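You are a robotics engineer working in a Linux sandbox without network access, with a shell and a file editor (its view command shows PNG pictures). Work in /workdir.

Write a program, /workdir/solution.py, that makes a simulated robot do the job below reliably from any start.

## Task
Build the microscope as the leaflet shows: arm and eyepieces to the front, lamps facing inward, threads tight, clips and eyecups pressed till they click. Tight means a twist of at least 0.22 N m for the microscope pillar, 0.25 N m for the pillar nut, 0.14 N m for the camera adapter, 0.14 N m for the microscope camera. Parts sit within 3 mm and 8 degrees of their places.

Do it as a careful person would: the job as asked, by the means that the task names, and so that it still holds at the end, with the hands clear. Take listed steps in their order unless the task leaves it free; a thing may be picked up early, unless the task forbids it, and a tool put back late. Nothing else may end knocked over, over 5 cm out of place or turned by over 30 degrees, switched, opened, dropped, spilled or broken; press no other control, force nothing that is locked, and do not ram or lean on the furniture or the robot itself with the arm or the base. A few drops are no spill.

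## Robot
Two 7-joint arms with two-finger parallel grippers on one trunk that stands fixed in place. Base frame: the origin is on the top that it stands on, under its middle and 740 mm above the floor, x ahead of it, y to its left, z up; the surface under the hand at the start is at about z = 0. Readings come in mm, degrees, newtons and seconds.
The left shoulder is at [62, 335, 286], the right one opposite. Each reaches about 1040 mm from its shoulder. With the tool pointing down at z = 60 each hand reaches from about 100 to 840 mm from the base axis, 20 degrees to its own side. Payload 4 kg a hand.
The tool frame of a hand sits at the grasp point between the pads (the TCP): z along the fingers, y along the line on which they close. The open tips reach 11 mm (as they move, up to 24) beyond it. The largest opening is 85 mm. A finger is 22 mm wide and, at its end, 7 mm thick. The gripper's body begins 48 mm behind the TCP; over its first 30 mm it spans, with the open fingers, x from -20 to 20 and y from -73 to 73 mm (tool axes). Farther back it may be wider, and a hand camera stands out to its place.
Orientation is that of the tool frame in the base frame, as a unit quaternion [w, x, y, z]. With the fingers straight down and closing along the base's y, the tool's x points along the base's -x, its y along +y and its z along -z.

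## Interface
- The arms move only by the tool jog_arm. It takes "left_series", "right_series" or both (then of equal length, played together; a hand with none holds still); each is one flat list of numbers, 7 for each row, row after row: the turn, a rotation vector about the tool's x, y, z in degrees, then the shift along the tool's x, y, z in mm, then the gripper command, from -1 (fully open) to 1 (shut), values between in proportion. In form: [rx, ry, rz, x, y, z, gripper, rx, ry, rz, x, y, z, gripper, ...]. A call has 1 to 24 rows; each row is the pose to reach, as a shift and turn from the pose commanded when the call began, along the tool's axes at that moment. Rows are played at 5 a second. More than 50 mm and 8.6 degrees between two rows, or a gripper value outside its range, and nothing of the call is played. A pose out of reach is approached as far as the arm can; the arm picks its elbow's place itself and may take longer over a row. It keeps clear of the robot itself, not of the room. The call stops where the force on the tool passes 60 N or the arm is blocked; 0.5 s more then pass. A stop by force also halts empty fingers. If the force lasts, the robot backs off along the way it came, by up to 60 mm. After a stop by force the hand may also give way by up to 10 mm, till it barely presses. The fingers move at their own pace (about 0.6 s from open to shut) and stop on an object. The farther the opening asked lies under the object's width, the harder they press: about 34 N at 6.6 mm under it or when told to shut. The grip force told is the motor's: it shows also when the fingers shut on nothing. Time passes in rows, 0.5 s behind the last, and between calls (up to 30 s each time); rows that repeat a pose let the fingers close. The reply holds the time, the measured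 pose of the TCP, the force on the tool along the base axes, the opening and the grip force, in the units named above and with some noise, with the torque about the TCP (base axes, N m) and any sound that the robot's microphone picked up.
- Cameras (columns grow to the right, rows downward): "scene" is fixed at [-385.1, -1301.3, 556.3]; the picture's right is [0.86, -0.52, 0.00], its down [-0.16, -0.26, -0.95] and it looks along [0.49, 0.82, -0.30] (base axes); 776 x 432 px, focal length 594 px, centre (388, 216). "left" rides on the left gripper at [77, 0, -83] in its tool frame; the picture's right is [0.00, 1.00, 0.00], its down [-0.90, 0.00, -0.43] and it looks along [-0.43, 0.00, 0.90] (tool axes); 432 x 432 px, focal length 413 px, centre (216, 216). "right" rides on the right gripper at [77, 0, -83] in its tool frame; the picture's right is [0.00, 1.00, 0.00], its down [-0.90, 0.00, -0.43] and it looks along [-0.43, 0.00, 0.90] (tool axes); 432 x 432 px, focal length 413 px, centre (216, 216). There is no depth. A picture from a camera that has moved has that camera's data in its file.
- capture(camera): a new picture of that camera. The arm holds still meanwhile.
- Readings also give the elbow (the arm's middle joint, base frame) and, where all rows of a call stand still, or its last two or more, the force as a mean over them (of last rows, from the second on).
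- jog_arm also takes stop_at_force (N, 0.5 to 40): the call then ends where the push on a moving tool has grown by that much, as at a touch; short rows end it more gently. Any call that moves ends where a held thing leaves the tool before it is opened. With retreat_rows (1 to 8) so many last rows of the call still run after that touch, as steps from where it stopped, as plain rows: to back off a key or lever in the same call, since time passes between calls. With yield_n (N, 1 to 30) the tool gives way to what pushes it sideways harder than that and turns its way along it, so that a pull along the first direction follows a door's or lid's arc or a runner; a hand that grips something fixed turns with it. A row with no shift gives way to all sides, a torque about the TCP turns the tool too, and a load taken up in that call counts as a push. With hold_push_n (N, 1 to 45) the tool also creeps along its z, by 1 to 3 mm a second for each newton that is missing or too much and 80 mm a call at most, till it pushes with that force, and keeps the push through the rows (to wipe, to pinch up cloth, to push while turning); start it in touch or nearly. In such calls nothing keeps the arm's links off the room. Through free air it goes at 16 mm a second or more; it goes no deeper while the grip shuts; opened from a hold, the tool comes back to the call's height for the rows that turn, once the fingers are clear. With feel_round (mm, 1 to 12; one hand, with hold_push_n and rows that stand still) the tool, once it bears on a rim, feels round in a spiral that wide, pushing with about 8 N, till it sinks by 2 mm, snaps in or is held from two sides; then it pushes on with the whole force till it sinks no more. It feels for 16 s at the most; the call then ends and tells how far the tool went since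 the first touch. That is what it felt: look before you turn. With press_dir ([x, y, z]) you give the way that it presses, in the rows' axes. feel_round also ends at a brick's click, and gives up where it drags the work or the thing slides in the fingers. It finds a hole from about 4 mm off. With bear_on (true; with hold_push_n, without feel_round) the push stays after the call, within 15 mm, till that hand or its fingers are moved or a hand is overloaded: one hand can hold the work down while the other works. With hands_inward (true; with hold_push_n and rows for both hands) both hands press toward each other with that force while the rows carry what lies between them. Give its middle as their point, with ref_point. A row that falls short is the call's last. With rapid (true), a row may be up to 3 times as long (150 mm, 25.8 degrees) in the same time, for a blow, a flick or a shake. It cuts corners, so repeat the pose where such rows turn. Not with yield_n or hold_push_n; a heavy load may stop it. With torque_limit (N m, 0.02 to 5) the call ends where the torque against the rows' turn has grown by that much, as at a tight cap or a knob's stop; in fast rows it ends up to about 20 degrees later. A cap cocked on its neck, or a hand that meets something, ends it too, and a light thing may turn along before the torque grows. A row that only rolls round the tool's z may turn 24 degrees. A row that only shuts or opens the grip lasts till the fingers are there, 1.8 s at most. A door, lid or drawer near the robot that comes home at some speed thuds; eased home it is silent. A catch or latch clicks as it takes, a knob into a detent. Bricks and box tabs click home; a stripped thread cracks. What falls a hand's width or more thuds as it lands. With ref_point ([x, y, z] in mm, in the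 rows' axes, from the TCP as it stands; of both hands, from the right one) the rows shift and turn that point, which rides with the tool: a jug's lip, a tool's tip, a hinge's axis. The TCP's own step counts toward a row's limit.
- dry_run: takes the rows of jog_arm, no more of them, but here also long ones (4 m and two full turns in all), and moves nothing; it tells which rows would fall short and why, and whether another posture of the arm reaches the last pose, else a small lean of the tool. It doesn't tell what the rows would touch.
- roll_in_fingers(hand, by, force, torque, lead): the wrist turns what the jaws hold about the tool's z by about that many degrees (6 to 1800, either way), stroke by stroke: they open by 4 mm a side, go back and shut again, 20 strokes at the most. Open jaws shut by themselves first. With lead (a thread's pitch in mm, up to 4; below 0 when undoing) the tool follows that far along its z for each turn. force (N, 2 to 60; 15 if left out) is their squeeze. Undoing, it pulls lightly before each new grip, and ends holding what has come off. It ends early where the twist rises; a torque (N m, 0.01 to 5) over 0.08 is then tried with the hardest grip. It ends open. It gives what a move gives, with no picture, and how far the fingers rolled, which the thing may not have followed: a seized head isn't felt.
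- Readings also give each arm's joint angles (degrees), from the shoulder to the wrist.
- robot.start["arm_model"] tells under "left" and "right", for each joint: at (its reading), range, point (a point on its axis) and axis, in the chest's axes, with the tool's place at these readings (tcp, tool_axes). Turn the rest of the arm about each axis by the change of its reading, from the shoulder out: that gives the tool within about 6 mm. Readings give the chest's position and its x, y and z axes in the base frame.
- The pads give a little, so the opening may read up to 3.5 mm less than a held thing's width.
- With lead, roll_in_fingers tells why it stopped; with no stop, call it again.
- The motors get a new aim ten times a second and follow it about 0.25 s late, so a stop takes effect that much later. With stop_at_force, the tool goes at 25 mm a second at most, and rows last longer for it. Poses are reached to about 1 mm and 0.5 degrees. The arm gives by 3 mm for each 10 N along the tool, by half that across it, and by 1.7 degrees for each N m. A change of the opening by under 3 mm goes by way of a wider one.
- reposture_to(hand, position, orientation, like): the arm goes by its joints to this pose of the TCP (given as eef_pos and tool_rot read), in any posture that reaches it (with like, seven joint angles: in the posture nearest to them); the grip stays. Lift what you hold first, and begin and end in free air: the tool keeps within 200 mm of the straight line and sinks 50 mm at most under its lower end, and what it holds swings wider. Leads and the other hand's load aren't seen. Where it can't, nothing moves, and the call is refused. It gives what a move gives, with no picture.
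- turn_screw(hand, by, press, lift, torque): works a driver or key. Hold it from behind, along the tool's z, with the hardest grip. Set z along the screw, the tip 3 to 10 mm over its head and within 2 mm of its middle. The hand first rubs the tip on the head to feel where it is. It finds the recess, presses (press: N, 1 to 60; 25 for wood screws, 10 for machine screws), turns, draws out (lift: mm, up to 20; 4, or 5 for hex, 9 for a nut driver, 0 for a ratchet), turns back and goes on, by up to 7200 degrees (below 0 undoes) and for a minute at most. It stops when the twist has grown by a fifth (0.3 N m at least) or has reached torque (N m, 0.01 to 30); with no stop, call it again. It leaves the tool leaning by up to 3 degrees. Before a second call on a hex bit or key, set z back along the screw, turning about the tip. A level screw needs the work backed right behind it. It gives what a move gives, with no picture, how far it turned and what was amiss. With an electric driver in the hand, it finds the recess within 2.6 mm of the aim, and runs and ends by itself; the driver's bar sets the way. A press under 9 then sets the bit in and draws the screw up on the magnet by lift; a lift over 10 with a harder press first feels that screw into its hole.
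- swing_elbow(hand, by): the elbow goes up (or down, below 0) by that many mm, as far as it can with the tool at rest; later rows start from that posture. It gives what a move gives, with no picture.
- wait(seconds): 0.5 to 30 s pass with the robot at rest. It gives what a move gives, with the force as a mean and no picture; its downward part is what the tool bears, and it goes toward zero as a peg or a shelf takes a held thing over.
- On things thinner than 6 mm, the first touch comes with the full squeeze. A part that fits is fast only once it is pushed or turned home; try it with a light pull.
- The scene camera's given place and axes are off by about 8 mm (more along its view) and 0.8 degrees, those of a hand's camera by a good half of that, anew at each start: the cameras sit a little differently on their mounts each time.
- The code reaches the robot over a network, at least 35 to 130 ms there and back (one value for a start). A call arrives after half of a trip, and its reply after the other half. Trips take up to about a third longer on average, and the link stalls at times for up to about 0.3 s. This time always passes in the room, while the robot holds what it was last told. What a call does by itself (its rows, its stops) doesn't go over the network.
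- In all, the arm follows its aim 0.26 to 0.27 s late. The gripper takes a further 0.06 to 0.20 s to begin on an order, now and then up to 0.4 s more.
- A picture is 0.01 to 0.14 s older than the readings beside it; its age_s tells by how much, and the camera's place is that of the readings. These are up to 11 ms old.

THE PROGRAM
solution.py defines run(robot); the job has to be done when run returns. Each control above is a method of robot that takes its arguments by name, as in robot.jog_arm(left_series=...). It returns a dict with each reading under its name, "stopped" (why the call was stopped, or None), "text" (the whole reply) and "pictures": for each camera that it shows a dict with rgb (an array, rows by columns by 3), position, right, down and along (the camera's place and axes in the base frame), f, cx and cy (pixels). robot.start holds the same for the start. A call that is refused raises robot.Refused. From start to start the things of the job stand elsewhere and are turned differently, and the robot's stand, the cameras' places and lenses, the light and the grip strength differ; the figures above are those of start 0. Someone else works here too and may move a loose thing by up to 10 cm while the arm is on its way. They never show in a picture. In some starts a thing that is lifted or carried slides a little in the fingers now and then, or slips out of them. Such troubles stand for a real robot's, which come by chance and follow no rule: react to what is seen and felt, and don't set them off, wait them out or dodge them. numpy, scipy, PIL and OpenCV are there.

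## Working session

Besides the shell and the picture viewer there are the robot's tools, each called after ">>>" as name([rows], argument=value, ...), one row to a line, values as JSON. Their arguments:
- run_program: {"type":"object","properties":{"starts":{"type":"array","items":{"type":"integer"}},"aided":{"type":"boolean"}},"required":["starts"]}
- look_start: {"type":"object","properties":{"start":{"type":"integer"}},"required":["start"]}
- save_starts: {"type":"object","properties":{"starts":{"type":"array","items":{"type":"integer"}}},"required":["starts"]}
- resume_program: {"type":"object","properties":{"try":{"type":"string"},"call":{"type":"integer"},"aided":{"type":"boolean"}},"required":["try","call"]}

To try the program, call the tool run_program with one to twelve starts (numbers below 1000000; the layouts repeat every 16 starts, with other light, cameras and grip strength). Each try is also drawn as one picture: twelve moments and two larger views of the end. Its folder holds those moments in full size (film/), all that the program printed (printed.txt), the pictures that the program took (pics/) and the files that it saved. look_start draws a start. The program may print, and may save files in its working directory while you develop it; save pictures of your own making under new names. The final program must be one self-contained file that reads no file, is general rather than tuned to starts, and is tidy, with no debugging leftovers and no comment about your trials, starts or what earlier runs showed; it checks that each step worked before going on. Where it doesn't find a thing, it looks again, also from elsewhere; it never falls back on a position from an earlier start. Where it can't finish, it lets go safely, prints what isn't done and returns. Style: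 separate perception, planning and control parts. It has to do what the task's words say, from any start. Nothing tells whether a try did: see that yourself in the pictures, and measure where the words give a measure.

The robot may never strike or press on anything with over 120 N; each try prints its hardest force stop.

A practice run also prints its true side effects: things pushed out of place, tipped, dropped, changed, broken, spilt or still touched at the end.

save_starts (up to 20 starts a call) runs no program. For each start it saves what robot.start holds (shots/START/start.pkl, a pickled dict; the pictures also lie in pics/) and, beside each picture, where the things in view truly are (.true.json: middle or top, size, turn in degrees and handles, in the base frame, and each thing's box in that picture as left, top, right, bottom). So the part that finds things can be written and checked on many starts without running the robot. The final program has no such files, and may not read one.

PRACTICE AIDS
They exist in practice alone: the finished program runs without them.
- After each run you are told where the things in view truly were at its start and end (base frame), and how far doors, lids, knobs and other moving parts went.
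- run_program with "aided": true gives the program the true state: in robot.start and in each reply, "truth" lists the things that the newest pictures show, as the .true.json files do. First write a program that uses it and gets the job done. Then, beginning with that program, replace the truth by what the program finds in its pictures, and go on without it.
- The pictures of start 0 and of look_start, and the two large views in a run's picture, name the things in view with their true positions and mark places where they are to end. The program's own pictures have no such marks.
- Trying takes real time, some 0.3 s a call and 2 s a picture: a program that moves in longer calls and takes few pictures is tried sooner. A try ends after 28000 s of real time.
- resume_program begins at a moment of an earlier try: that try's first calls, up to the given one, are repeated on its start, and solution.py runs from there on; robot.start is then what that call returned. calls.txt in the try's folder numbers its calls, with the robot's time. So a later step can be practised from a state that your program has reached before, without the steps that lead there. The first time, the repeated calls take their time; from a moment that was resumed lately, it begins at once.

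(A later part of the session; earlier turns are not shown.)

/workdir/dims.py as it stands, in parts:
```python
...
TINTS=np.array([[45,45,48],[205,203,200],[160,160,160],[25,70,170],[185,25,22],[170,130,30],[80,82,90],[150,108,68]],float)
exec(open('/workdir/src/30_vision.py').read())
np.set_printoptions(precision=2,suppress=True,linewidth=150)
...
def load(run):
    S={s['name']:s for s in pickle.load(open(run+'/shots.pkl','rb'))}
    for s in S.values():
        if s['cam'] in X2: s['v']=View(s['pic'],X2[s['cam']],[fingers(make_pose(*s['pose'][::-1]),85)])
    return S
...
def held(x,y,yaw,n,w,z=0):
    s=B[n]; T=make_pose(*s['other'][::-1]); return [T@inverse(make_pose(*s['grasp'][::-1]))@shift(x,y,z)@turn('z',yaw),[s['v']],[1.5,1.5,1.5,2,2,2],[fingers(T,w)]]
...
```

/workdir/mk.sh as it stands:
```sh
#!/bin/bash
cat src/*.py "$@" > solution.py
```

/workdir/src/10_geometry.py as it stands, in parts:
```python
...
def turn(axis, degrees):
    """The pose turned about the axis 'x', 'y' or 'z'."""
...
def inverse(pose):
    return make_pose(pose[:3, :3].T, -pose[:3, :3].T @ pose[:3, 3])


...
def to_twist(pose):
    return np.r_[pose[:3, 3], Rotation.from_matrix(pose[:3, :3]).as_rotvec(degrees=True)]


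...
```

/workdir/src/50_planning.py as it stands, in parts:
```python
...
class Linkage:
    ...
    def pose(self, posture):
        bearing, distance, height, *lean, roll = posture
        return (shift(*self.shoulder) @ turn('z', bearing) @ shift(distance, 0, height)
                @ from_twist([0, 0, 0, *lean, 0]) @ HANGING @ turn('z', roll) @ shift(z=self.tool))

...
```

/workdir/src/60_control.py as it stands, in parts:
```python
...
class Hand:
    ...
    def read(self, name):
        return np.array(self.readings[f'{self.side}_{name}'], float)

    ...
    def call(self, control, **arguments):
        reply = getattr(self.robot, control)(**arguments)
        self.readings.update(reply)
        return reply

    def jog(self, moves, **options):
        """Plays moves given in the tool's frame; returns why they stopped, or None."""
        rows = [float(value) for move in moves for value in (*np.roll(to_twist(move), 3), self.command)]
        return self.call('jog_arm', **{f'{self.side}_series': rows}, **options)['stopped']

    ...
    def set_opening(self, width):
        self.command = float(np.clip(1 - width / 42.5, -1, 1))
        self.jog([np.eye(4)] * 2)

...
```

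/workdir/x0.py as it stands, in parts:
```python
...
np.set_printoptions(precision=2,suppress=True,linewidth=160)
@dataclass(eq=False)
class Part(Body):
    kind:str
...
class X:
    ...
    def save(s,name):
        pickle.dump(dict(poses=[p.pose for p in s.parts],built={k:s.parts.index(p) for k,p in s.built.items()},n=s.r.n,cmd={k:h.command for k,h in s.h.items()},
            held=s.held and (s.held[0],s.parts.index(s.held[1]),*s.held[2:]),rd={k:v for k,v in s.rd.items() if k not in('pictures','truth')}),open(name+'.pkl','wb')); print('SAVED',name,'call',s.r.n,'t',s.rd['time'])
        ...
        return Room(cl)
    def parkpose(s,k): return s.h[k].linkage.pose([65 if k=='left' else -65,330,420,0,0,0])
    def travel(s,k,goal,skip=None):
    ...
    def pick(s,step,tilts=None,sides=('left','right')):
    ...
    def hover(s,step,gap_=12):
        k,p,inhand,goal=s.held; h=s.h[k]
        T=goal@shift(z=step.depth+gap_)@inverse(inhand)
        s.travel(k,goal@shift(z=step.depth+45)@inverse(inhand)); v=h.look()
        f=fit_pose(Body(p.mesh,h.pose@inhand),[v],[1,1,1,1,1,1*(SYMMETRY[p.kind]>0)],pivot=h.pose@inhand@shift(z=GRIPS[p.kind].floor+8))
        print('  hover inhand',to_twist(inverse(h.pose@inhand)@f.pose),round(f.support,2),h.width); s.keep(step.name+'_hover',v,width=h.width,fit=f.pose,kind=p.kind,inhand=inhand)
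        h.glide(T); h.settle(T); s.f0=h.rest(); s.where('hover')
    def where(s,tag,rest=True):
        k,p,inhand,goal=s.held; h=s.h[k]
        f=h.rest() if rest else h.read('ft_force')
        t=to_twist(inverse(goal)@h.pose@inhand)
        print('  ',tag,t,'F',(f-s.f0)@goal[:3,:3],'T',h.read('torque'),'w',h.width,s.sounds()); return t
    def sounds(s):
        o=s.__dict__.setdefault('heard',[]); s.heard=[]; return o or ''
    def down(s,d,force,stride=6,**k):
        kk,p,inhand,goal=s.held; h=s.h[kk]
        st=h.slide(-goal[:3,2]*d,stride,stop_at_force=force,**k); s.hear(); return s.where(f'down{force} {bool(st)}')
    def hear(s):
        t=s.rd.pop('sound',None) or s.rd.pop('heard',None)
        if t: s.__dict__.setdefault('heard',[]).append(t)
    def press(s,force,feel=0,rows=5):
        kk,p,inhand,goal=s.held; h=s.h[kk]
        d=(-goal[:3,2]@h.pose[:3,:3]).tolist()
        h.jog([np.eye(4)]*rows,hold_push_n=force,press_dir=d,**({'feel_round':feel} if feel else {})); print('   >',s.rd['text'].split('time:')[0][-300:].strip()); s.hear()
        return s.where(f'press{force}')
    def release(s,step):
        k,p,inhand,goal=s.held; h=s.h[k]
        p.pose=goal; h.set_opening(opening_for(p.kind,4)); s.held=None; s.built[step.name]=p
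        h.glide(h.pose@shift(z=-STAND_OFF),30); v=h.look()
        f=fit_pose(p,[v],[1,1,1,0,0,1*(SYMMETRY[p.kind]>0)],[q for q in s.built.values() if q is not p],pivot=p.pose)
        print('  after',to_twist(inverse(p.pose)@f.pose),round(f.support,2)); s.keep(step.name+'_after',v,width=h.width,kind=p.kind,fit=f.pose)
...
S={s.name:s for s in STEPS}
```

>>> run_program(starts=[2])

```text
start 2: the program crashed; ended at 50 s after 19 calls; force stops 0; side effects: none; picture: runs/010_start2/film.png
truly, at the start (base frame, mm): microscope base middle [341.0, -9.0, 21.0], turned -89.0 degrees; stage disc middle [265.0, 267.0, 16.0], turned -95.0 degrees; side lamp middle [435.0, 263.0, 45.0], turned -92.0 degrees; side lamp middle [505.0, 261.0, 45.0], turned -92.0 degrees; riser sleeve middle [484.0, -243.0, 52.0], turned 107.0 degrees; focus arm middle [397.0, 151.0, 30.0], turned -90.0 degrees; pillar collar middle [340.0, 253.0, 10.0], turned -94.0 degrees; zoom body middle [148.0, 75.0, 50.0], turned -118.0 degrees; viewing head middle [342.0, -187.0, 40.0], turned 97.0 degrees; eyepiece middle [145.0, -172.0, 26.0], turned -83.0 degrees; eyepiece middle [245.0, -193.0, 26.0], turned -76.0 degrees; stage clip middle [261.0, 199.0, 17.0], turned -95.0 degrees; stage clip middle [257.0, 157.0, 17.0], turned -95.0 degrees; microscope pillar middle [631.0, 204.0, 106.0], turned -118.0 degrees; camera adapter middle [326.0, -341.0, 22.0], turned -179.0 degrees; microscope camera middle [411.0, -361.0, 23.0], turned -109.0 degrees
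truly, at the end (base frame, mm): microscope base middle [341.0, -9.0, 21.0], turned -89.0 degrees; stage disc middle [265.0, 267.0, 16.0], turned -95.0 degrees; side lamp middle [435.0, 263.0, 45.0], turned -92.0 degrees; side lamp middle [505.0, 261.0, 45.0], turned -92.0 degrees; riser sleeve middle [484.0, -243.0, 52.0], turned 107.0 degrees; focus arm middle [397.0, 151.0, 30.0], turned -90.0 degrees; pillar collar middle [340.0, 253.0, 10.0], turned -94.0 degrees; zoom body middle [148.0, 75.0, 50.0], turned -118.0 degrees; viewing head middle [342.0, -187.0, 40.0], turned 97.0 degrees; eyepiece middle [145.0, -172.0, 26.0], turned -83.0 degrees; eyepiece middle [245.0, -193.0, 26.0], turned -76.0 degrees; stage clip middle [261.0, 199.0, 17.0], turned -95.0 degrees; stage clip middle [257.0, 157.0, 17.0], turned -95.0 degrees; microscope pillar middle [631.0, 204.0, 106.0], turned -118.0 degrees; camera adapter middle [326.0, -341.0, 22.0], turned -179.0 degrees; microscope camera middle [411.0, -361.0, 23.0], turned -109.0 degrees
travel right None [3.52 0.63] [ 23.  29. -33.  92.  17.  64. -62.] [ 45.  25.  -0.  93.   0.  62. -46.]
base right [339.95  -9.12  -0.  ] 1.31 0.68
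travel right None [1.94 0.47] [ 17.  37. -59.  93.  34.  70.  16.] [53. 25. -0. 93.  0. 62. 46.]
base right [339.93  -9.2   -0.  ] 1.29 0.74
travel right None [6.87 0.2 ] [-75.   2. -11.  87.   1.  91.  -1.] [-65.   2.  -0.  88.   0.  90.  -0.]
travel left None [2.81 0.49] [ 28.  33. -41.  90.  23.  66.  26.] [54. 26.  0. 91. -0. 63. 46.]
base left [340.38  -9.13  -0.  ] 1.3 0.75
travel left None [2.   0.42] [ 35.  27. -16.  90.   8.  64. -53.] [ 47.  26.   0.  91.  -0.  63. -46.]
base left [339.9   -9.25  -0.  ] 1.28 0.7
SAVED s0 call 19 t 50.1
Traceback (most recent call last):
  File "solution.py", line 1045, in run
    st=S['stage disc']; x.pick(st,[0],['left']); x.hover(st); x.down(20,4); print(x.rd['text']); x.release(st); x.save('s1')
                        ~~~~~~^^^^^^^^^^^^^^^^^
  File "solution.py", line 981, in pick
    h=s.h[tr.side]; print('==',step.name,tr.side,'cost',round(tr.cost,2),'tilt',round(angle_between(tr.grasp[:3,2],-UP)))
          ^^^^^^^
AttributeError: 'NoneType' object has no attribute 'side'
```

```bash
cd /workdir; head -30 runs/010_start2/calls.txt | cut -c1-100; sed -i "s/pose(\[65 if k=='left' else -65,330,420,0,0,0\])/pose([60 if k=='left' else -60,420,340,0,0,0])/" x0.py
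cat > x1.py <<'EOF'
def run(robot):
    x=X(robot,'/workdir/runs/010_start2/s0.pkl')
    st=S['stage disc']; x.pick(st,[0]); x.hover(st); x.down(20,4); print(x.rd['text']); x.release(st); x.save('s1')
    st=S['first clip']; x.pick(st,[0]); x.hover(st); x.save('s2'); x.down(25,3); x.press(8); x.press(15); print(x.rd.keys()); x.press(25); x.release(st); x.save('s3')
EOF
./mk.sh x0.py x1.py
```

```text
1 8.4 s reposture_to
2 16.3 s reposture_to
3 21.1 s jog_arm
4 22.2 s wait
5 23.3 s wait
6 23.5 s capture
7 27.3 s jog_arm
8 28.4 s wait
9 29.6 s wait
10 29.7 s capture
11 35.8 s jog_arm
12 36.6 s jog_arm
13 42.4 s jog_arm
14 44.0 s jog_arm
15 45.1 s wait
16 45.2 s capture
17 49.0 s jog_arm
18 50.1 s wait
19 50.2 s capture
```

>>> resume_program(try="010_start2", call=19)

```text
start 2: the program ran to its end; ended at 146 s after 81 calls; force stops 0; side effects: none; picture: runs/011_start2/film.png
truly, at the start (base frame, mm): microscope base middle [341.0, -9.0, 21.0], turned -89.0 degrees; stage disc middle [265.0, 267.0, 16.0], turned -95.0 degrees; side lamp middle [435.0, 263.0, 45.0], turned -92.0 degrees; side lamp middle [505.0, 261.0, 45.0], turned -92.0 degrees; riser sleeve middle [484.0, -243.0, 52.0], turned 107.0 degrees; focus arm middle [397.0, 151.0, 30.0], turned -90.0 degrees; pillar collar middle [340.0, 253.0, 10.0], turned -94.0 degrees; zoom body middle [148.0, 75.0, 50.0], turned -118.0 degrees; viewing head middle [342.0, -187.0, 40.0], turned 97.0 degrees; eyepiece middle [145.0, -172.0, 26.0], turned -83.0 degrees; eyepiece middle [245.0, -193.0, 26.0], turned -76.0 degrees; stage clip middle [261.0, 199.0, 17.0], turned -95.0 degrees; stage clip middle [257.0, 157.0, 17.0], turned -95.0 degrees; microscope pillar middle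 [631.0, 204.0, 106.0], turned -118.0 degrees; camera adapter middle [326.0, -341.0, 22.0], turned -179.0 degrees; microscope camera middle [411.0, -361.0, 23.0], turned -109.0 degrees
truly, at the end (base frame, mm): microscope base middle [341.0, -9.0, 21.0], turned -89.0 degrees; stage disc middle [320.0, -10.0, 24.0], turned -138.0 degrees; side lamp middle [435.0, 263.0, 45.0], turned -92.0 degrees; side lamp middle [505.0, 261.0, 45.0], turned -92.0 degrees; riser sleeve middle [484.0, -243.0, 52.0], turned 107.0 degrees; focus arm middle [397.0, 151.0, 30.0], turned -90.0 degrees; pillar collar middle [340.0, 253.0, 10.0], turned -94.0 degrees; zoom body middle [148.0, 75.0, 50.0], turned -118.0 degrees; viewing head middle [342.0, -187.0, 40.0], turned 97.0 degrees; eyepiece middle [145.0, -172.0, 26.0], turned -83.0 degrees; eyepiece middle [245.0, -193.0, 26.0], turned -76.0 degrees; stage clip middle [348.0, 13.0, 31.0], turned -89.0 degrees; stage clip middle [257.0, 157.0, 17.0], turned -95.0 degrees; microscope pillar middle [631.0, 204.0, 106.0], turned -118.0 degrees; camera adapter middle [326.0, -341.0, 22.0], turned -179.0 degrees; microscope camera middle [411.0, -361.0, 23.0], turned -109.0 degrees

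left_mean force: [-0.01, -0.15, -0.16]
left_torque: [-0.02, 0.0, 0.0]
left_width: 85.3
left_finger_force: 0.0
left_joint angles: [-46.0, 15.4, 18.9, 87.2, -5.1, 78.2, 5.3]
left_elbow: [136.8, 416.9, 688.1]
right_eef_pos: [319.6, -9.1, 43.3]
right_tool_rot: [0.006, 0.993, -0.12, 0.003]
right_ft_force: [3.0, 0.0, -0.3]
right_mean force: [2.9, -0.55, -0.23]
right_torque: [-0.01, -0.07, 0.0]
right_width: 57.0
right_finger_force: 31.4
right_joint angles: [32.7, 40.6, -27.1, 111.3, 31.4, 35.9, -94.0]
right_elbow: [290.9, -184.3, 605.1]
chest position: [0.1, 0.2, 285.9]
chest axes: [[1.0, 0.0, 0.0], [0.0, 1.0, 0.0], [0.0, 0.0, 1.0]]
  after [0.41 0.71 0.31 0.   0.   0.  ] 0.64
SAVED s1 call 54 t 94.0
== first clip right cost 0.22 tilt 0
travel right None [1.   0.18] [ 46.  52. -44.  73.  36.  68. -52.] [ 67.  45.  -0.  75.   0.  61. -27.]
  fit [-0.   -0.    0.37] [-0.12  1.05 -0.  ] 0.81
  at None [-0.04  0.55  0.52  0.32  0.12  0.13]
  grip 11.8 32.2 [-0.25 -0.13  0.39] off [-0.07  0.27  0.52]
  weight [-0.05  0.26 -0.12] [ 0.02  0.02 -0.01] 11.8
  inhand [-0.49  0.37 -0.57 -0.11  0.16  0.09] 0.54
travel right None [1.76 0.36] [ 19.  44. -48.  98.  38.  56. -35.] [ 48.  34.  -0. 100.  -0.  46.  -2.]
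  hover inhand [-0.31 -0.27  0.03 -0.04  0.34 -0.02] 0.55 11.8
   hover [ 0.14  0.44 19.4   0.11  0.04  0.5 ] F [-0.18 -0.33 -0.37] T [ 0.02 -0.01  0.01] w 11.8 
SAVED s2 call 88 t 130.0
   down3 True [ 0.53 -0.22  1.6   0.37  0.02  0.5 ] F [-0.16  2.73  1.38] T [ 0.07  0.01 -0.02] w 11.8 
   > 
   press8 [ 0.6   0.01  0.6   0.41 -0.09  0.5 ] F [-0.66  2.86  7.49] T [ 0.05  0.03 -0.01] w 11.8 ['snap']
   > 
   press15 [ 0.66  0.03  0.1   0.46 -0.19  0.5 ] F [-1.8   1.69 13.56] T [ 0.05  0.05 -0.02] w 11.8 
dict_keys(['stopped', 'text', 'time', 'left_eef_pos', 'left_tool_rot', 'left_ft_force', 'left_torque', 'left_width', 'left_finger_force', 'left_joint angles', 'left_elbow', 'right_eef_pos', 'right_tool_rot', 'right_ft_force', 'right_torque', 'right_width', 'right_finger_force', 'right_joint angles', 'right_elbow', 'chest position', 'chest axes', 'taken', 'pictures', 'arm_model', "right joints allow a turn about the tool's z of", 'left_mean force', 'right_mean force', "left joints allow a turn about the tool's z of", 'stopped in row 5 (right hand)', 'stopped in row 6 (right hand)'])
   > 
   press25 [ 0.9   0.3  -0.8   0.41 -0.09  0.5 ] F [-3.4  -1.36 24.69] T [-0.03  0.14 -0.01] w 11.8 
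  after [-0.05  0.18 -0.33 -0.   -0.   -0.08] 0.84
SAVED s3 call 100 t 145.7
```

```bash
cd /workdir; head -24 runs/011_start2/printed.txt; tail -3 runs/011_start2/calls.txt; ls runs/011_start2
cat >> x0.py <<'EOF'
def roll(x,by,**k):
    kk,p,inhand,goal=x.held; h=x.h[kk]
    r=h.call('roll_in_fingers',hand=kk,by=by,**k); print('   roll',by,k,{a:b for a,b in r.items() if not a.startswith(('left_','right_','chest','text','pictures','left j','right j'))}); x.hear(); return x.where('rolled')
EOF
cat > x1.py <<'EOF'
def run(robot):
    x=X(robot,'/workdir/runs/011_start2/s3.pkl')
    st=S['second clip']; x.pick(st); x.hover(st); x.down(25,3); x.press(6); x.press(12); x.release(st)
    for n in ('first lamp','second lamp'):
        st=S[n]; x.pick(st); x.hover(st); x.down(40,4); x.press(6); x.release(st)
    x.save('s4')
    st=S['pillar']; x.pick(st); x.hover(st); x.down(30,3); x.press(7); x.save('s5')
EOF
./mk.sh x0.py x1.py
```

```text
== stage disc right cost 0.29 tilt 0
travel left None [2.   0.16] [-46.  15.  19.  87.  -5.  78.   5.] [-60.  16.   0.  87.  -0.  78.  -0.]
travel right None [5.57 0.51] [ 56.  59. -39.  57.  34.  74. -59.] [ 71.  53.  -0.  58.   0.  69. -41.]
  fit [ 0. -0.  0.] [-0.   0.2 -0. ] 0.7
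  at None [ 0.17  0.1   0.34 -0.14  0.08  0.2 ]
  grip 57.0 31.4 [0.12 0.14 0.13] off [0.08 0.05 0.24]
  weight [ 0.02  0.06 -0.31] [0.01 0.01 0.  ] 57.0
  inhand [-0.56 -0.18 -0.65  0.74 -0.44  0.  ] 0.63
travel right None [2.15 0.31] [ 30.  36. -31. 110.  27.  42. -90.] [ 51.  31.  -0. 110.   0.  39. -65.]
  hover inhand [-0.88 -0.1  -0.93  0.74 -0.54  0.  ] 0.71 57.0
   hover [ 0.01 -0.11 14.8  -0.4  -0.36  0.36] F [ 0.1  -0.43  0.07] T [ 0.01 -0.05  0.02] w 57.0 
   down4 True [-0.63 -0.18  0.4  -0.26 -0.55  0.13] F [2.41 1.46 0.26] T [-0.01 -0.07  0.  ] w 57.0 
time: 89.7
left_eef_pos: [269.5, 692.2, 317.0]
left_tool_rot: [0.001, 0.866, 0.5, 0.001]
left_ft_force: [0.3, -0.4, 0.3]
left_mean force: [-0.01, -0.15, -0.16]
left_torque: [-0.02, 0.0, 0.0]
left_width: 85.3
left_finger_force: 0.0
left_joint angles: [-46.0, 15.4, 18.9, 87.2, -5.1, 78.2, 5.3]
left_elbow: [136.8, 416.9, 688.1]
right_eef_pos: [319.6, -9.1, 43.3]
right_tool_rot: [0.006, 0.993, -0.12, 0.003]
98 144.6 s jog_arm
99 145.7 s wait
100 145.8 s capture
calls.txt
film
film.png
pics
printed.txt
s1.pkl
s2.pkl
s3.pkl
solution.py
v_first_clip_after.pkl
v_first_clip_after.png
v_first_clip_held.pkl
v_first_clip_held.png
v_first_clip_hover.pkl
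v_first_clip_hover.png
v_first_clip_pre.pkl
v_first_clip_pre.png
v_stage_disc_after.pkl
v_stage_disc_after.png
v_stage_disc_held.pkl
v_stage_disc_held.png
v_stage_disc_hover.pkl
v_stage_disc_hover.png
v_stage_disc_pre.pkl
v_stage_disc_pre.png
```

>>> resume_program(try="011_start2", call=100)

```text
start 2: the program crashed; ended at 146 s after 0 calls; force stops 0; side effects: none; picture: runs/012_start2/film.png
truly, at the start (base frame, mm): microscope base middle [341.0, -9.0, 21.0], turned -89.0 degrees; stage disc middle [265.0, 267.0, 16.0], turned -95.0 degrees; side lamp middle [435.0, 263.0, 45.0], turned -92.0 degrees; side lamp middle [505.0, 261.0, 45.0], turned -92.0 degrees; riser sleeve middle [484.0, -243.0, 52.0], turned 107.0 degrees; focus arm middle [397.0, 151.0, 30.0], turned -90.0 degrees; pillar collar middle [340.0, 253.0, 10.0], turned -94.0 degrees; zoom body middle [148.0, 75.0, 50.0], turned -118.0 degrees; viewing head middle [342.0, -187.0, 40.0], turned 97.0 degrees; eyepiece middle [145.0, -172.0, 26.0], turned -83.0 degrees; eyepiece middle [245.0, -193.0, 26.0], turned -76.0 degrees; stage clip middle [261.0, 199.0, 17.0], turned -95.0 degrees; stage clip middle [257.0, 157.0, 17.0], turned -95.0 degrees; microscope pillar middle [631.0, 204.0, 106.0], turned -118.0 degrees; camera adapter middle [326.0, -341.0, 22.0], turned -179.0 degrees; microscope camera middle [411.0, -361.0, 23.0], turned -109.0 degrees
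truly, at the end (base frame, mm): microscope base middle [341.0, -9.0, 21.0], turned -89.0 degrees; stage disc middle [320.0, -10.0, 24.0], turned -138.0 degrees; side lamp middle [435.0, 263.0, 45.0], turned -92.0 degrees; side lamp middle [505.0, 261.0, 45.0], turned -92.0 degrees; riser sleeve middle [484.0, -243.0, 52.0], turned 107.0 degrees; focus arm middle [397.0, 151.0, 30.0], turned -90.0 degrees; pillar collar middle [340.0, 253.0, 10.0], turned -94.0 degrees; zoom body middle [148.0, 75.0, 50.0], turned -118.0 degrees; viewing head middle [342.0, -187.0, 40.0], turned 97.0 degrees; eyepiece middle [145.0, -172.0, 26.0], turned -83.0 degrees; eyepiece middle [245.0, -193.0, 26.0], turned -76.0 degrees; stage clip middle [348.0, 13.0, 31.0], turned -89.0 degrees; stage clip middle [257.0, 157.0, 17.0], turned -95.0 degrees; microscope pillar middle [631.0, 204.0, 106.0], turned -118.0 degrees; camera adapter middle [326.0, -341.0, 22.0], turned -179.0 degrees; microscope camera middle [411.0, -361.0, 23.0], turned -109.0 degrees
Traceback (most recent call last):
  File "solution.py", line 1048, in run
    st=S['second clip']; x.pick(st); x.hover(st); x.down(25,3); x.press(6); x.press(12); x.release(st)
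                         ~~~~~~^^^^
  File "solution.py", line 978, in pick
    p=[p for p in s.parts if p.kind==step.kind and p not in s.built.values()][0]
                                                   ^^^^^^^^^^^^^^^^^^^^^^^^^
ValueError: The truth value of an array with more than one element is ambiguous. Use a.any() or a.all()
```

```bash
cd /workdir; python3 - <<'EOF'
p='src/30_vision.py'; s=open(p).read()
s=s.replace("@dataclass\nclass Body","@dataclass(eq=False)\nclass Body"); open(p,'w').write(s)
EOF
./mk.sh x0.py x1.py; python3 -c "
import pickle;print(pickle.load(open('runs/011_start2/s3.pkl','rb'))['built'])"
```

```text
{'base': 0, 'stage disc': 1, 'first clip': 2}
```

>>> resume_program(try="011_start2", call=100)

```text
start 2: the program ran to its end; ended at 333 s after 155 calls; force stops 0; side effects: wj pole is still touched; picture: runs/013_start2/film.png
truly, at the start (base frame, mm): microscope base middle [341.0, -9.0, 21.0], turned -89.0 degrees; stage disc middle [265.0, 267.0, 16.0], turned -95.0 degrees; side lamp middle [435.0, 263.0, 45.0], turned -92.0 degrees; side lamp middle [505.0, 261.0, 45.0], turned -92.0 degrees; riser sleeve middle [484.0, -243.0, 52.0], turned 107.0 degrees; focus arm middle [397.0, 151.0, 30.0], turned -90.0 degrees; pillar collar middle [340.0, 253.0, 10.0], turned -94.0 degrees; zoom body middle [148.0, 75.0, 50.0], turned -118.0 degrees; viewing head middle [342.0, -187.0, 40.0], turned 97.0 degrees; eyepiece middle [145.0, -172.0, 26.0], turned -83.0 degrees; eyepiece middle [245.0, -193.0, 26.0], turned -76.0 degrees; stage clip middle [261.0, 199.0, 17.0], turned -95.0 degrees; stage clip middle [257.0, 157.0, 17.0], turned -95.0 degrees; microscope pillar middle [631.0, 204.0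, 106.0], turned -118.0 degrees; camera adapter middle [326.0, -341.0, 22.0], turned -179.0 degrees; microscope camera middle [411.0, -361.0, 23.0], turned -109.0 degrees
truly, at the end (base frame, mm): microscope base middle [341.0, -9.0, 21.0], turned -89.0 degrees; stage disc middle [320.0, -10.0, 24.0], turned -138.0 degrees; side lamp middle [320.0, 47.0, 61.0], turned -89.0 degrees; side lamp middle [321.0, -66.0, 61.0], turned 91.0 degrees; riser sleeve middle [484.0, -243.0, 52.0], turned 107.0 degrees; focus arm middle [397.0, 151.0, 30.0], turned -90.0 degrees; pillar collar middle [340.0, 253.0, 10.0], turned -94.0 degrees; zoom body middle [148.0, 75.0, 50.0], turned -118.0 degrees; viewing head middle [342.0, -187.0, 40.0], turned 97.0 degrees; eyepiece middle [145.0, -172.0, 26.0], turned -83.0 degrees; eyepiece middle [245.0, -193.0, 26.0], turned -76.0 degrees; stage clip middle [348.0, 13.0, 31.0], turned -89.0 degrees; stage clip middle [349.0, -31.0, 31.0], turned -89.0 degrees; microscope pillar middle [416.0, -8.0, 132.0], turned -117.0 degrees; pillar nut middle [174.0, 237.0, 10.0], turned -15.0 degrees; camera adapter middle [326.0, -341.0, 22.0], turned -179.0 degrees
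[ 0.78 -0.15  0.6  -0.11 -0.01  0.19] F [ 1.31 -3.65 11.13] T [-0.09 -0.02  0.05] w 12.2 ['snap']
  after [-0.2   0.23 -0.15 -0.   -0.   -0.15] 0.79
== first lamp left cost 2.04 tilt 15
travel right None [2.24 0.28] [-74.  17. -18.  86.   5.  78.  -5.] [-60.  16.  -0.  87.   0.  78.  -0.]
  fit [0.22 0.21 0.16] [-0.09  1.    0.05] 0.58
  at None [ 0.26  0.1  -0.4   0.05 -0.07 -0.28]
  grip 16.0 32.2 [-0.1  -0.77 -0.18] off [-0.02 -0.09 -0.24]
  weight [-0.28  0.22 -0.47] [0.   0.   0.01] 16.0
  inhand [ 0.76 -0.2   0.42 -0.02  0.37  0.17] 0.65
  hover inhand [ 0.98 -0.05  0.22 -0.11  0.38 -0.11] 0.59 16.0
   hover [ 0.22  0.38 33.42  0.35 -0.12 -0.29] F [-0.12 -0.09 -0.12] T [ 0.   -0.03  0.  ] w 16.0 
   down4 True [ 0.85  0.99 -0.67  0.25 -0.36 -0.14] F [ 0.54 -0.32  0.86] T [-0.04  0.04  0.  ] w 16.0 
   > 
   press6 [ 0.85  0.99 -0.77  0.25 -0.36 -0.14] F [-0.17 -1.03  5.78] T [0.04 0.03 0.01] w 16.0 
  after [ 1.11  0.5  -0.16 -0.    0.   -0.08] 0.6
== second lamp left cost 0.83 tilt 15
  fit [ 0.16 -0.1   0.1 ] [-1.1   1.03  0.04] 0.63
  at None [ 0.62 -0.82 -0.08 -0.37 -0.1  -0.24]
  grip 15.9 31.6 [0.33 0.15 0.09] off [ 0.47 -1.22 -0.76]
  weight [ 0.34  0.22 -0.68] [ 0.01 -0.01 -0.03] 15.9
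  inhand [ 0.69 -1.31  0.79  0.05  0.73  0.17] 0.65
travel left None [2.52 0.23] [ 47.  47. -28.  75.  25.  78.  10.] [62. 43.  0. 76.  7. 74. 24.]
  hover inhand [ 1.3  -0.26  0.28  0.02 -0.16  0.08] 0.6 15.9
   hover [-0.9  -0.32 34.31  0.11  0.3   0.23] F [ 0.11 -0.32  0.13] T [ 0.02  0.02 -0.04] w 15.9 
   down4 True [ 0.04  0.19 19.11  0.03  0.38  0.22] F [ 0.15 -0.71  0.18] T [-0.01  0.01 -0.01] w 15.9 
   > 
   press6 [ 0.24 -0.02  9.31  0.03  0.38  0.22] F [ 0.44 -0.3   0.02] T [ 0.02 -0.02  0.01] w 15.9 
  after [ 0.62 -0.04 -0.61  0.    0.    0.15] 0.65
SAVED s4 call 221 t 292.7
== pillar left cost 0.0 tilt 0
  fit [-0.  0. -0.] [ 0.59  0.62 -0.  ] 0.66
  at None [-0.09  0.22 -0.02 -0.23  0.   -0.11]
  grip 21.9 31.7 [ 0.13  0.02 -0.06] off [-0.19  0.02 -0.12]
  weight [ 0.05 -0.04 -4.14] [-0.02 -0.03 -0.01] 21.9
  inhand [-0.75 -0.08  0.08 -0.06 -0.14 -0.  ] 0.71
  hover inhand [-0.81  0.04  0.24 -0.11 -0.12  0.  ] 0.78 21.9
   hover [-1.19  0.42 26.9   0.12  0.34 -0.15] F [-0.55 -0.04  0.12] T [-0.02  0.    0.01] w 21.9 
   down3 True [ 0.09  0.3   6.4   0.12  0.23 -0.15] F [-0.4  -0.05  1.36] T [-0.01 -0.02  0.03] w 21.7 
   > 
   press7 [ 0.08  0.2   6.4   0.12  0.23 -0.15] F [-1.51  1.01  7.28] T [0.03 0.04 0.02] w 21.7 
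SAVED s5 call 255 t 333.1
```

```bash
cd /workdir; cat > x1.py <<'EOF'
def run(robot):
    x=X(robot,'/workdir/runs/013_start2/s5.pkl'); h=x.h['left']; x.f0=np.array([0,0,-4.1])
    print(h.read('joint angles'))
    for i in range(2):
        print(h.jog([turn('z',15*(k+1)) for k in range(6)],hold_push_n=7,torque_limit=.3)); x.hear(); x.where('turn')
    print(h.read('joint angles'))
    h.set_opening(34); h.jog([turn('z',-20*(k+1)) for k in range(9)]); h.set_opening(0); x.where('regrip')
    t=x.rd['time']
    roll(x,360,force=30,torque=.3,lead=2); print(x.rd['time']-t, x.rd['text'][:600])
    roll(x,720,force=30,torque=.3,lead=2); print(x.rd['time']-t)
    roll(x,720,force=30,torque=.3,lead=2); print(x.rd['time']-t)
EOF
./mk.sh x0.py x1.py
```

```text
(no output)
```

>>> resume_program(try="013_start2", call=255)

```text
start 2: the program ran to its end; ended at 460 s after 14 calls; force stops 0; side effects: none; picture: runs/014_start2/film.png
truly, at the start (base frame, mm): microscope base middle [341.0, -9.0, 21.0], turned -89.0 degrees; stage disc middle [265.0, 267.0, 16.0], turned -95.0 degrees; side lamp middle [435.0, 263.0, 45.0], turned -92.0 degrees; side lamp middle [505.0, 261.0, 45.0], turned -92.0 degrees; riser sleeve middle [484.0, -243.0, 52.0], turned 107.0 degrees; focus arm middle [397.0, 151.0, 30.0], turned -90.0 degrees; pillar collar middle [340.0, 253.0, 10.0], turned -94.0 degrees; zoom body middle [148.0, 75.0, 50.0], turned -118.0 degrees; viewing head middle [342.0, -187.0, 40.0], turned 97.0 degrees; eyepiece middle [145.0, -172.0, 26.0], turned -83.0 degrees; eyepiece middle [245.0, -193.0, 26.0], turned -76.0 degrees; stage clip middle [261.0, 199.0, 17.0], turned -95.0 degrees; stage clip middle [257.0, 157.0, 17.0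], turned -95.0 degrees; microscope pillar middle [631.0, 204.0, 106.0], turned -118.0 degrees; camera adapter middle [326.0, -341.0, 22.0], turned -179.0 degrees; microscope camera middle [411.0, -361.0, 23.0], turned -109.0 degrees
truly, at the end (base frame, mm): microscope base middle [341.0, -9.0, 21.0], turned -89.0 degrees; stage disc middle [320.0, -10.0, 24.0], turned -138.0 degrees; side lamp middle [320.0, 47.0, 61.0], turned -89.0 degrees; side lamp middle [322.0, -66.0, 61.0], turned 91.0 degrees; riser sleeve middle [484.0, -243.0, 52.0], turned 107.0 degrees; focus arm middle [397.0, 151.0, 30.0], turned -90.0 degrees; pillar collar middle [340.0, 253.0, 10.0], turned -94.0 degrees; zoom body middle [148.0, 75.0, 50.0], turned -118.0 degrees; viewing head middle [342.0, -187.0, 40.0], turned 97.0 degrees; eyepiece middle [145.0, -172.0, 26.0], turned -83.0 degrees; eyepiece middle [245.0, -193.0, 26.0], turned -76.0 degrees; stage clip middle [348.0, 13.0, 31.0], turned -89.0 degrees; stage clip middle [349.0, -31.0, 31.0], turned -90.0 degrees; microscope pillar middle [416.0, -8.0, 126.0], turned -112.0 degrees; pillar nut middle [174.0, 237.0, 10.0], turned -15.0 degrees; camera adapter middle [326.0, -341.0, 22.0], turned -179.0 degrees
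[ 36.1  29.1 -11.4  84.6   5.9  66.7 -49.6]
None
   turn [  1.14  -0.85  12.3    0.05  -0.3  -89.62] F [2.41 1.28 6.75] T [ 0.05  0.03 -0.02] w 21.8 
None
   turn [   0.63   -1.57   11.91    0.18   -0.72 -179.92] F [2.9  1.65 6.19] T [ 0.04 -0.02 -0.02] w 21.8 
[ 12.7  39.3 -54.7  83.6  32.6  73.6 108.3]
   regrip [-0.37 -0.16  9.3   0.    0.   -0.03] F [-0.14 -0.04  4.25] T [ 0.01 -0.01  0.  ] w 21.4 
   roll 360 {'force': 30, 'torque': 0.3, 'lead': 2} {'stopped': None, 'time': 369.9, 'fingers rolled': 360.0, 'strokes': 3}
   rolled [   0.19   -0.06    8.1    -0.18    0.   -179.92] F [-0.08 -0.12  4.06] T [0.04 0.02 0.01] w 34.3 
24.600000000000023 time: 371.1
left_eef_pos: [415.9, -7.6, 217.0]
left_tool_rot: [-0.001, -0.013, 1.0, 0.002]
left_ft_force: [-0.6, 0.4, -0.7]
left_mean force: [-0.08, -0.12, -0.04]
left_torque: [0.04, 0.02, 0.01]
left_width: 34.3
left_finger_force: 0.0
left_joint angles: [18.4, 35.6, -42.5, 83.7, 24.7, 70.5, 114.6]
left_elbow: [294.3, 262.6, 629.5]
right_eef_pos: [268.9, -695.0, 313.3]
right_tool_rot: [0.0, 0.866, -0.5, -0.001]
right_ft_force: [0.4, -0.1, -0.3]
right_mean force: [0.12, -0.12, -0.07]
right_torque: [0.0, -0.01, 0.02]
right_width: 19.6
right_finger_force: 0.2
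right_joint angles: [-73.3, 16.8, -17.
   roll 720 {'force': 30, 'torque': 0.3, 'lead': 2} {'stopped': None, 'time': 430.1, 'fingers rolled': 720.0, 'strokes': 5}
   rolled [   3.38   -0.57    4.72    1.44   -0.19 -179.91] F [-0.01 -0.19  4.06] T [-0.03 -0.02  0.01] w 33.9 
84.69999999999999
   roll 720 {'force': 30, 'torque': 0.3, 'lead': 2} {'stopped': 'the twist at the wrist rose to the torque asked for', 'time': 458.4, 'fingers rolled': 176.0, 'strokes': 3}
   rolled [   3.22    0.72    4.53    1.26   -0.12 -125.46] F [0.17 0.42 3.9 ] T [-0.02  0.    0.02] w 33.9 
113.0
```

```bash
cd /workdir; cat >> x0.py <<'EOF'
def stroke(x,deg,step=20,push=5,limit=.3):
    kk,p,inhand,goal=x.held; h=x.h[kk]; n=int(np.ceil(abs(deg)/step)); a=h.pose
    st=h.jog([turn('z',deg*(k+1)/n) for k in range(n)],**({'hold_push_n':push} if push else {}),torque_limit=limit); x.hear()
    t=to_twist(inverse(a)@h.pose); print('   stroke',deg,st and st[:40],'dz %.2f turned %.1f'%(t[2],t[5]),'z %.1f'%h.pose[2,3],h.read('ft_force'),h.read('torque'),h.read('joint angles')[[2,6]],x.sounds()); return st
def back(x,deg,w):
    kk,p,inhand,goal=x.held; h=x.h[kk]; n=int(np.ceil(abs(deg)/23))
    h.set_opening(w); h.jog([turn('z',-deg*(k+1)/n) for k in range(n)]); h.set_opening(0)
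EOF
cat > x1.py <<'EOF'
def run(robot):
    x=X(robot,'/workdir/runs/013_start2/s5.pkl'); h=x.h['left']; x.f0=np.array([0,0,-4.1])
    x.where('start'); t=x.rd['time']
    stroke(x,10,10); stroke(x,110)
    for i in range(7):
        back(x,175,34); stroke(x,175,push=0)
    print(x.rd['time']-t)
    back(x,175,34)
    for i in range(17): stroke(x,10,5,push=0,limit=2)
EOF
./mk.sh x0.py x1.py
```

```text
(no output)
```

>>> resume_program(try="013_start2", call=255)

```text
start 2: the program ran to its end; ended at 425 s after 51 calls; force stops 0; side effects: wj pole is still touched; picture: runs/015_start2/film.png
truly, at the start (base frame, mm): microscope base middle [341.0, -9.0, 21.0], turned -89.0 degrees; stage disc middle [265.0, 267.0, 16.0], turned -95.0 degrees; side lamp middle [435.0, 263.0, 45.0], turned -92.0 degrees; side lamp middle [505.0, 261.0, 45.0], turned -92.0 degrees; riser sleeve middle [484.0, -243.0, 52.0], turned 107.0 degrees; focus arm middle [397.0, 151.0, 30.0], turned -90.0 degrees; pillar collar middle [340.0, 253.0, 10.0], turned -94.0 degrees; zoom body middle [148.0, 75.0, 50.0], turned -118.0 degrees; viewing head middle [342.0, -187.0, 40.0], turned 97.0 degrees; eyepiece middle [145.0, -172.0, 26.0], turned -83.0 degrees; eyepiece middle [245.0, -193.0, 26.0], turned -76.0 degrees; stage clip middle [261.0, 199.0, 17.0], turned -95.0 degrees; stage clip middle [257.0, 157.0, 17.0], turned -95.0 degrees; microscope pillar middle [631.0, 204.0, 106.0], turned -118.0 degrees; camera adapter middle [326.0, -341.0, 22.0], turned -179.0 degrees; microscope camera middle [411.0, -361.0, 23.0], turned -109.0 degrees
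truly, at the end (base frame, mm): microscope base middle [341.0, -9.0, 21.0], turned -89.0 degrees; stage disc middle [320.0, -10.0, 24.0], turned -138.0 degrees; side lamp middle [320.0, 47.0, 61.0], turned -89.0 degrees; side lamp middle [322.0, -66.0, 61.0], turned 91.0 degrees; riser sleeve middle [484.0, -243.0, 52.0], turned 107.0 degrees; focus arm middle [397.0, 151.0, 30.0], turned -90.0 degrees; pillar collar middle [340.0, 253.0, 10.0], turned -94.0 degrees; zoom body middle [148.0, 75.0, 50.0], turned -118.0 degrees; viewing head middle [342.0, -187.0, 40.0], turned 97.0 degrees; eyepiece middle [145.0, -172.0, 26.0], turned -83.0 degrees; eyepiece middle [245.0, -193.0, 26.0], turned -76.0 degrees; stage clip middle [348.0, 13.0, 31.0], turned -89.0 degrees; stage clip middle [349.0, -31.0, 31.0], turned -90.0 degrees; microscope pillar middle [415.0, -8.0, 126.0], turned -113.0 degrees; camera adapter middle [326.0, -341.0, 22.0], turned -179.0 degrees; microscope camera middle [411.0, -361.0, 23.0], turned -109.0 degrees
.7 z 221.5 [0.2 0.5 2.5] [ 0.04 -0.02 -0.03] [-13.7 -40.8] 
   stroke 110 None dz 0.50 turned 110.0 z 221.0 [2.2 1.2 1.5] [ 0.05  0.04 -0.01] [-40.1  56.5] 
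   stroke 175 None dz 0.80 turned 175.4 z 218.9 [ 2.2 -1.2 -0.7] [-0.04 -0.15 -0.03] [-57.5  46.5] 
   stroke 175 None dz 0.89 turned 175.0 z 218.6 [ 3.4  1.7 -2.2] [-0.06 -0.17 -0.04] [-51.5  50. ] 
   stroke 175 None dz 0.79 turned 175.1 z 218.6 [ 1.9 -1.2 -4.1] [ 0.   -0.19  0.04] [-45.8  53.2] 
   stroke 175 None dz 0.70 turned 175.0 z 217.8 [ 1.9 -4.4 -1.9] [-0.13 -0.16 -0.01] [-39.7  56.3] 
   stroke 175 None dz 0.59 turned 174.9 z 218.3 [ 0.6  2.  -0.8] [-0.01 -0.2   0.04] [-60.7  44.7] 
   stroke 175 None dz 0.48 turned 175.2 z 219.0 [ 0.2  2.8 -0.3] [-0.01 -0.14 -0.03] [-55.1  48.1] 
   stroke 175 None dz 0.99 turned 175.2 z 219.0 [ 1.2  2.9 -0.3] [ 0.05 -0.22  0.01] [-49.2  51.3] 
68.10000000000002
   stroke 10 None dz 0.00 turned 9.7 z 219.3 [ 4.6 -0.5  0. ] [-0.02  0.    0.07] [ 86.2 -46.5] 
   stroke 10 None dz 0.00 turned 10.3 z 219.3 [ 3.1 -0.9  0.8] [-0.12 -0.17  0.02] [ 84.6 -37.1] 
   stroke 10 None dz 0.10 turned 9.8 z 219.2 [ 5.1 -0.1  0.1] [ 0.04 -0.15  0.02] [ 82.1 -28.7] 
   stroke 10 None dz 0.00 turned 10.2 z 219.2 [ 3.  -0.8 -0.3] [-0.02  0.01  0.05] [ 80.8 -19.4] 
   stroke 10 None dz 0.00 turned 9.8 z 219.2 [ 4.6 -0.9  0.9] [-0.01  0.    0.02] [ 78.2 -11. ] 
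   stroke 10 None dz 0.10 turned 10.1 z 219.1 [ 4.7 -1.4  0.6] [-0.04 -0.09  0.04] [76.  -2.2] 
   stroke 10 None dz 0.00 turned 10.1 z 219.1 [ 4.  -1.9 -0.1] [-0.02 -0.03  0.02] [74.2  7. ] 
   stroke 10 None dz 0.10 turned 9.4 z 219.0 [ 3.5 -2.   0.5] [-0.03 -0.17  0.18] [71.6 14.9] 
   stroke 10 None dz -0.00 turned 10.3 z 219.0 [2.6 0.3 0.8] [ 0.1  -0.13  0.3 ] [69.9 24.3] 
   stroke 10 None dz -0.21 turned 10.2 z 219.2 [-0.4 -0.1  0.1] [0.01 0.02 0.17] [67.  32.9] 
   stroke 10 None dz 0.00 turned 9.9 z 219.2 [1.  1.3 0.7] [ 0.12 -0.11  0.22] [64.1 41.1] 
   stroke 10 None dz -0.00 turned 9.9 z 219.2 [ 0.7  1.8 -0.3] [-0.01 -0.04  0.24] [62.1 49.9] 
   stroke 10 None dz 0.00 turned 10.3 z 219.2 [4.2 0.2 0.4] [ 0.04 -0.12  0.12] [59.1 58.4] 
   stroke 10 None dz 0.00 turned 9.6 z 219.2 [ 2.   1.6 -0.7] [ 0.07 -0.13  0.34] [57.6 67.3] 
   stroke 10 None dz -0.20 turned 10.2 z 219.4 [ 3.6  1.3 -0.2] [ 0.01 -0.11  0.14] [54.5 75.7] 
   stroke 10 None dz -0.00 turned 9.8 z 219.4 [ 3.3  0.3 -0.8] [0.03 0.04 0.25] [51.2 84.1] 
   stroke 10 None dz -0.00 turned 10.2 z 219.4 [ 2.9  0.9 -0.2] [-0.03 -0.04  0.16] [49.5 93.3]
```

```bash
cd /workdir; head -3 runs/015_start2/printed.txt; cat >> x0.py <<'EOF'
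def seat(x,st,force=4,push=6):
    x.down(st.depth+20,force,10 if st.depth>40 else 6)
    for i in range(6):
        t=x.press(push)
        if abs(t[2])<1.5 or abs((x.h[x.held[0]].read('mean force')-x.f0)@x.held[3][:3,2])>.7*push: break
        x.down(t[2]+5,force+2,10)
EOF
cat > x1.py <<'EOF'
def run(robot):
    x=X(robot,'/workdir/runs/013_start2/s5.pkl'); h=x.h['left']; x.f0=np.array([0,0,-4.1]); x.r.n=306
    back(x,120,34)
    for lim in (.3,.4,.5,.6): stroke(x,20,3,push=0,limit=lim); stroke(x,-3,3,push=0,limit=2)
    x.release(S['pillar']); x.save('s6')
    for n in ('riser sleeve','focus arm','collar'):
        st=S[n]; x.pick(st); x.hover(st); x.save('h_'+st.kind); seat(x,st); x.release(st)
    st=S['pillar nut']; x.pick(st); x.hover(st); x.down(30,3); x.press(7); x.save('s7')
EOF
./mk.sh x0.py x1.py
```

```text
   start [ 0.91 -0.29 12.7  -0.   -0.11 -0.26] F [-0.91  0.99  7.37] T [0.11 0.01 0.  ] w 21.8 
   stroke 10 None dz 0.10 turned 9.7 z 221.5 [0.2 0.5 2.5] [ 0.04 -0.02 -0.03] [-13.7 -40.8] 
   stroke 110 None dz 0.50 turned 110.0 z 221.0 [2.2 1.2 1.5] [ 0.05  0.04 -0.01] [-40.1  56.5] 
```

>>> resume_program(try="015_start2", call=306)

```text
start 2: the program ran to its end; ended at 667 s after 180 calls; force stops 0; side effects: wj pole nut is still touched; picture: runs/016_start2/film.png
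truly, at the start (base frame, mm): microscope base middle [341.0, -9.0, 21.0], turned -89.0 degrees; stage disc middle [265.0, 267.0, 16.0], turned -95.0 degrees; side lamp middle [435.0, 263.0, 45.0], turned -92.0 degrees; side lamp middle [505.0, 261.0, 45.0], turned -92.0 degrees; riser sleeve middle [484.0, -243.0, 52.0], turned 107.0 degrees; focus arm middle [397.0, 151.0, 30.0], turned -90.0 degrees; pillar collar middle [340.0, 253.0, 10.0], turned -94.0 degrees; zoom body middle [148.0, 75.0, 50.0], turned -118.0 degrees; viewing head middle [342.0, -187.0, 40.0], turned 97.0 degrees; eyepiece middle [145.0, -172.0, 26.0], turned -83.0 degrees; eyepiece middle [245.0, -193.0, 26.0], turned -76.0 degrees; stage clip middle [261.0, 199.0, 17.0], turned -95.0 degrees; stage clip middle [257.0, 157.0, 17.0], turned -95.0 degrees; microscope pillar middle [631.0, 204.0, 106.0], turned -118.0 degrees; camera adapter middle [326.0, -341.0, 22.0], turned -179.0 degrees; microscope camera middle [411.0, -361.0, 23.0], turned -109.0 degrees
truly, at the end (base frame, mm): microscope base middle [341.0, -9.0, 21.0], turned -89.0 degrees; stage disc middle [320.0, -10.0, 24.0], turned -138.0 degrees; side lamp middle [320.0, 47.0, 61.0], turned -89.0 degrees; side lamp middle [322.0, -66.0, 61.0], turned 91.0 degrees; riser sleeve middle [416.0, -8.0, 88.0], turned 108.0 degrees; focus arm middle [364.0, -9.0, 170.0], turned -89.0 degrees; pillar collar middle [416.0, -8.0, 210.0], turned -122.0 degrees; zoom body middle [148.0, 75.0, 50.0], turned -118.0 degrees; viewing head middle [342.0, -187.0, 40.0], turned 97.0 degrees; eyepiece middle [145.0, -172.0, 26.0], turned -83.0 degrees; eyepiece middle [245.0, -193.0, 26.0], turned -76.0 degrees; stage clip middle [348.0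, 13.0, 31.0], turned -89.0 degrees; stage clip middle [349.0, -31.0, 31.0], turned -90.0 degrees; microscope pillar middle [416.0, -8.0, 126.0], turned -112.0 degrees; pillar nut middle [416.0, -8.0, 239.0], turned 1.0 degrees; camera adapter middle [326.0, -341.0, 22.0], turned -179.0 degrees
15  0.06 -0.42 -0.37 -0.11 -0.03] 0.46 68.0
   hover [ -0.33  -0.19 101.5   -0.     0.     0.2 ] F [-0.09 -0.03  0.14] T [ 0.   -0.04  0.01] w 68.0 
SAVED h_arm call 402 t 560.2
   down4 True [-0.13 -0.04 44.1   0.16 -0.    0.2 ] F [ 2.37 -0.16 -0.53] T [ 0.   -0.16  0.01] w 68.0 
   > 
   press6 [-0.34  0.54 34.21  0.24 -0.08  0.2 ] F [ 2.57 -0.19  0.91] T [ 0.   -0.2   0.03] w 68.0 
   down6 True [-0.33 -0.04  0.    0.16 -0.    0.2 ] F [ 1.92 -0.69  1.39] T [-0.01 -0.16 -0.02] w 68.0 
   > 
   press6 [-0.32  0.11  0.   -0.    0.    0.2 ] F [ 1.81 -2.08  6.4 ] T [-0.13 -0.09 -0.02] w 68.0 
  after [-0.52  0.25 -0.24 -0.   -0.    0.07] 0.5
== collar right cost 0.46 tilt 0
travel right None [3.62 0.33] [ 54.  59. -28.  53.  25.  73. -47.] [ 64.  56.  -0.  53.   0.  71. -34.]
  fit [-0.  0. -0.] [-0.04  0.24 -0.  ] 0.69
  at None [-0.2  -0.18 -0.   -0.08 -0.14  0.09]
  grip 38.1 31.9 [ 0.02 -0.08  0.02] off [-0.11 -0.13  0.1 ]
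  weight [ 0.23  0.   -0.25] [-0.01 -0.03  0.  ] 38.1
  inhand [-1.42 -0.22 -1.47 -0.87  1.02 -0.  ] 0.75
travel right None [2.45 0.3 ] [ 26.  27. -27.  76.  12.  81. -51.] [ 42.  24.  -0.  77.  -0.  79. -41.]
  hover inhand [-1.25 -0.82 -1.43 -0.72  0.82 -0.  ] 0.7 38.1
   hover [-0.14 -0.12 43.1   0.13  0.17  0.06] F [-0.04  0.18  0.2 ] T [ 0.02 -0.01 -0.01] w 38.1 
SAVED h_collar call 442 t 612.5
   down4 True [ 0.75 -0.49  0.    0.23  0.23  0.06] F [-0.5   0.68  0.65] T [ 0.02 -0.01  0.01] w 38.1 
   > 
   press6 [ 0.86 -0.38  0.    0.18  0.07  0.06] F [-0.96 -0.87  6.34] T [-0.02  0.03  0.01] w 38.1 
  after [ 0.91 -0.22 -0.37 -0.    0.   -0.  ] 0.8
== pillar nut right cost 0.34 tilt 0
travel right None [190.62   1.69] [ 64.  43. -35.  51.  23.  91. -47.] [ 79.  47.  -0.  74.   0.  60. -34.]
  fit [-0.  0.  0.] [-0.58  0.01 -0.  ] 0.89
  at None [-0.44 -0.01  0.22 -0.    0.   -0.03]
  grip 40.2 31.6 [-0.05 -0.24  0.06] off [0.27 0.28 0.02]
  weight [ 0.03  0.24 -0.29] [0.01 0.01 0.03] 40.2
  inhand [-0.97 -0.78 -0.67  0.16 -0.42  0.  ] 0.38
travel right None [344.04  16.3 ] [ 63.  44. -36.  57.  24.  87. -48.] [42. 24. -0. 77. -0. 79. 19.]
  hover inhand [-1.4  -0.82  0.34  0.22 -0.2   0.  ] 0.34 40.2
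   hover [ 0.97  0.4  23.3   0.   -0.    0.06] F [-0.27  0.02  0.29] T [ 0.01 -0.02  0.02] w 40.2 
   down3 True [ 0.67  0.07  8.9   0.   -0.    0.06] F [-0.29 -0.25  0.88] T [-0.03 -0.03  0.  ] w 40.2 
   > 
   press7 [ 0.71  0.11  8.9  -0.11 -0.03  0.06] F [-1.39 -1.33  7.64] T [-0.08  0.03  0.03] w 40.2 
SAVED s7 call 486 t 666.8
```

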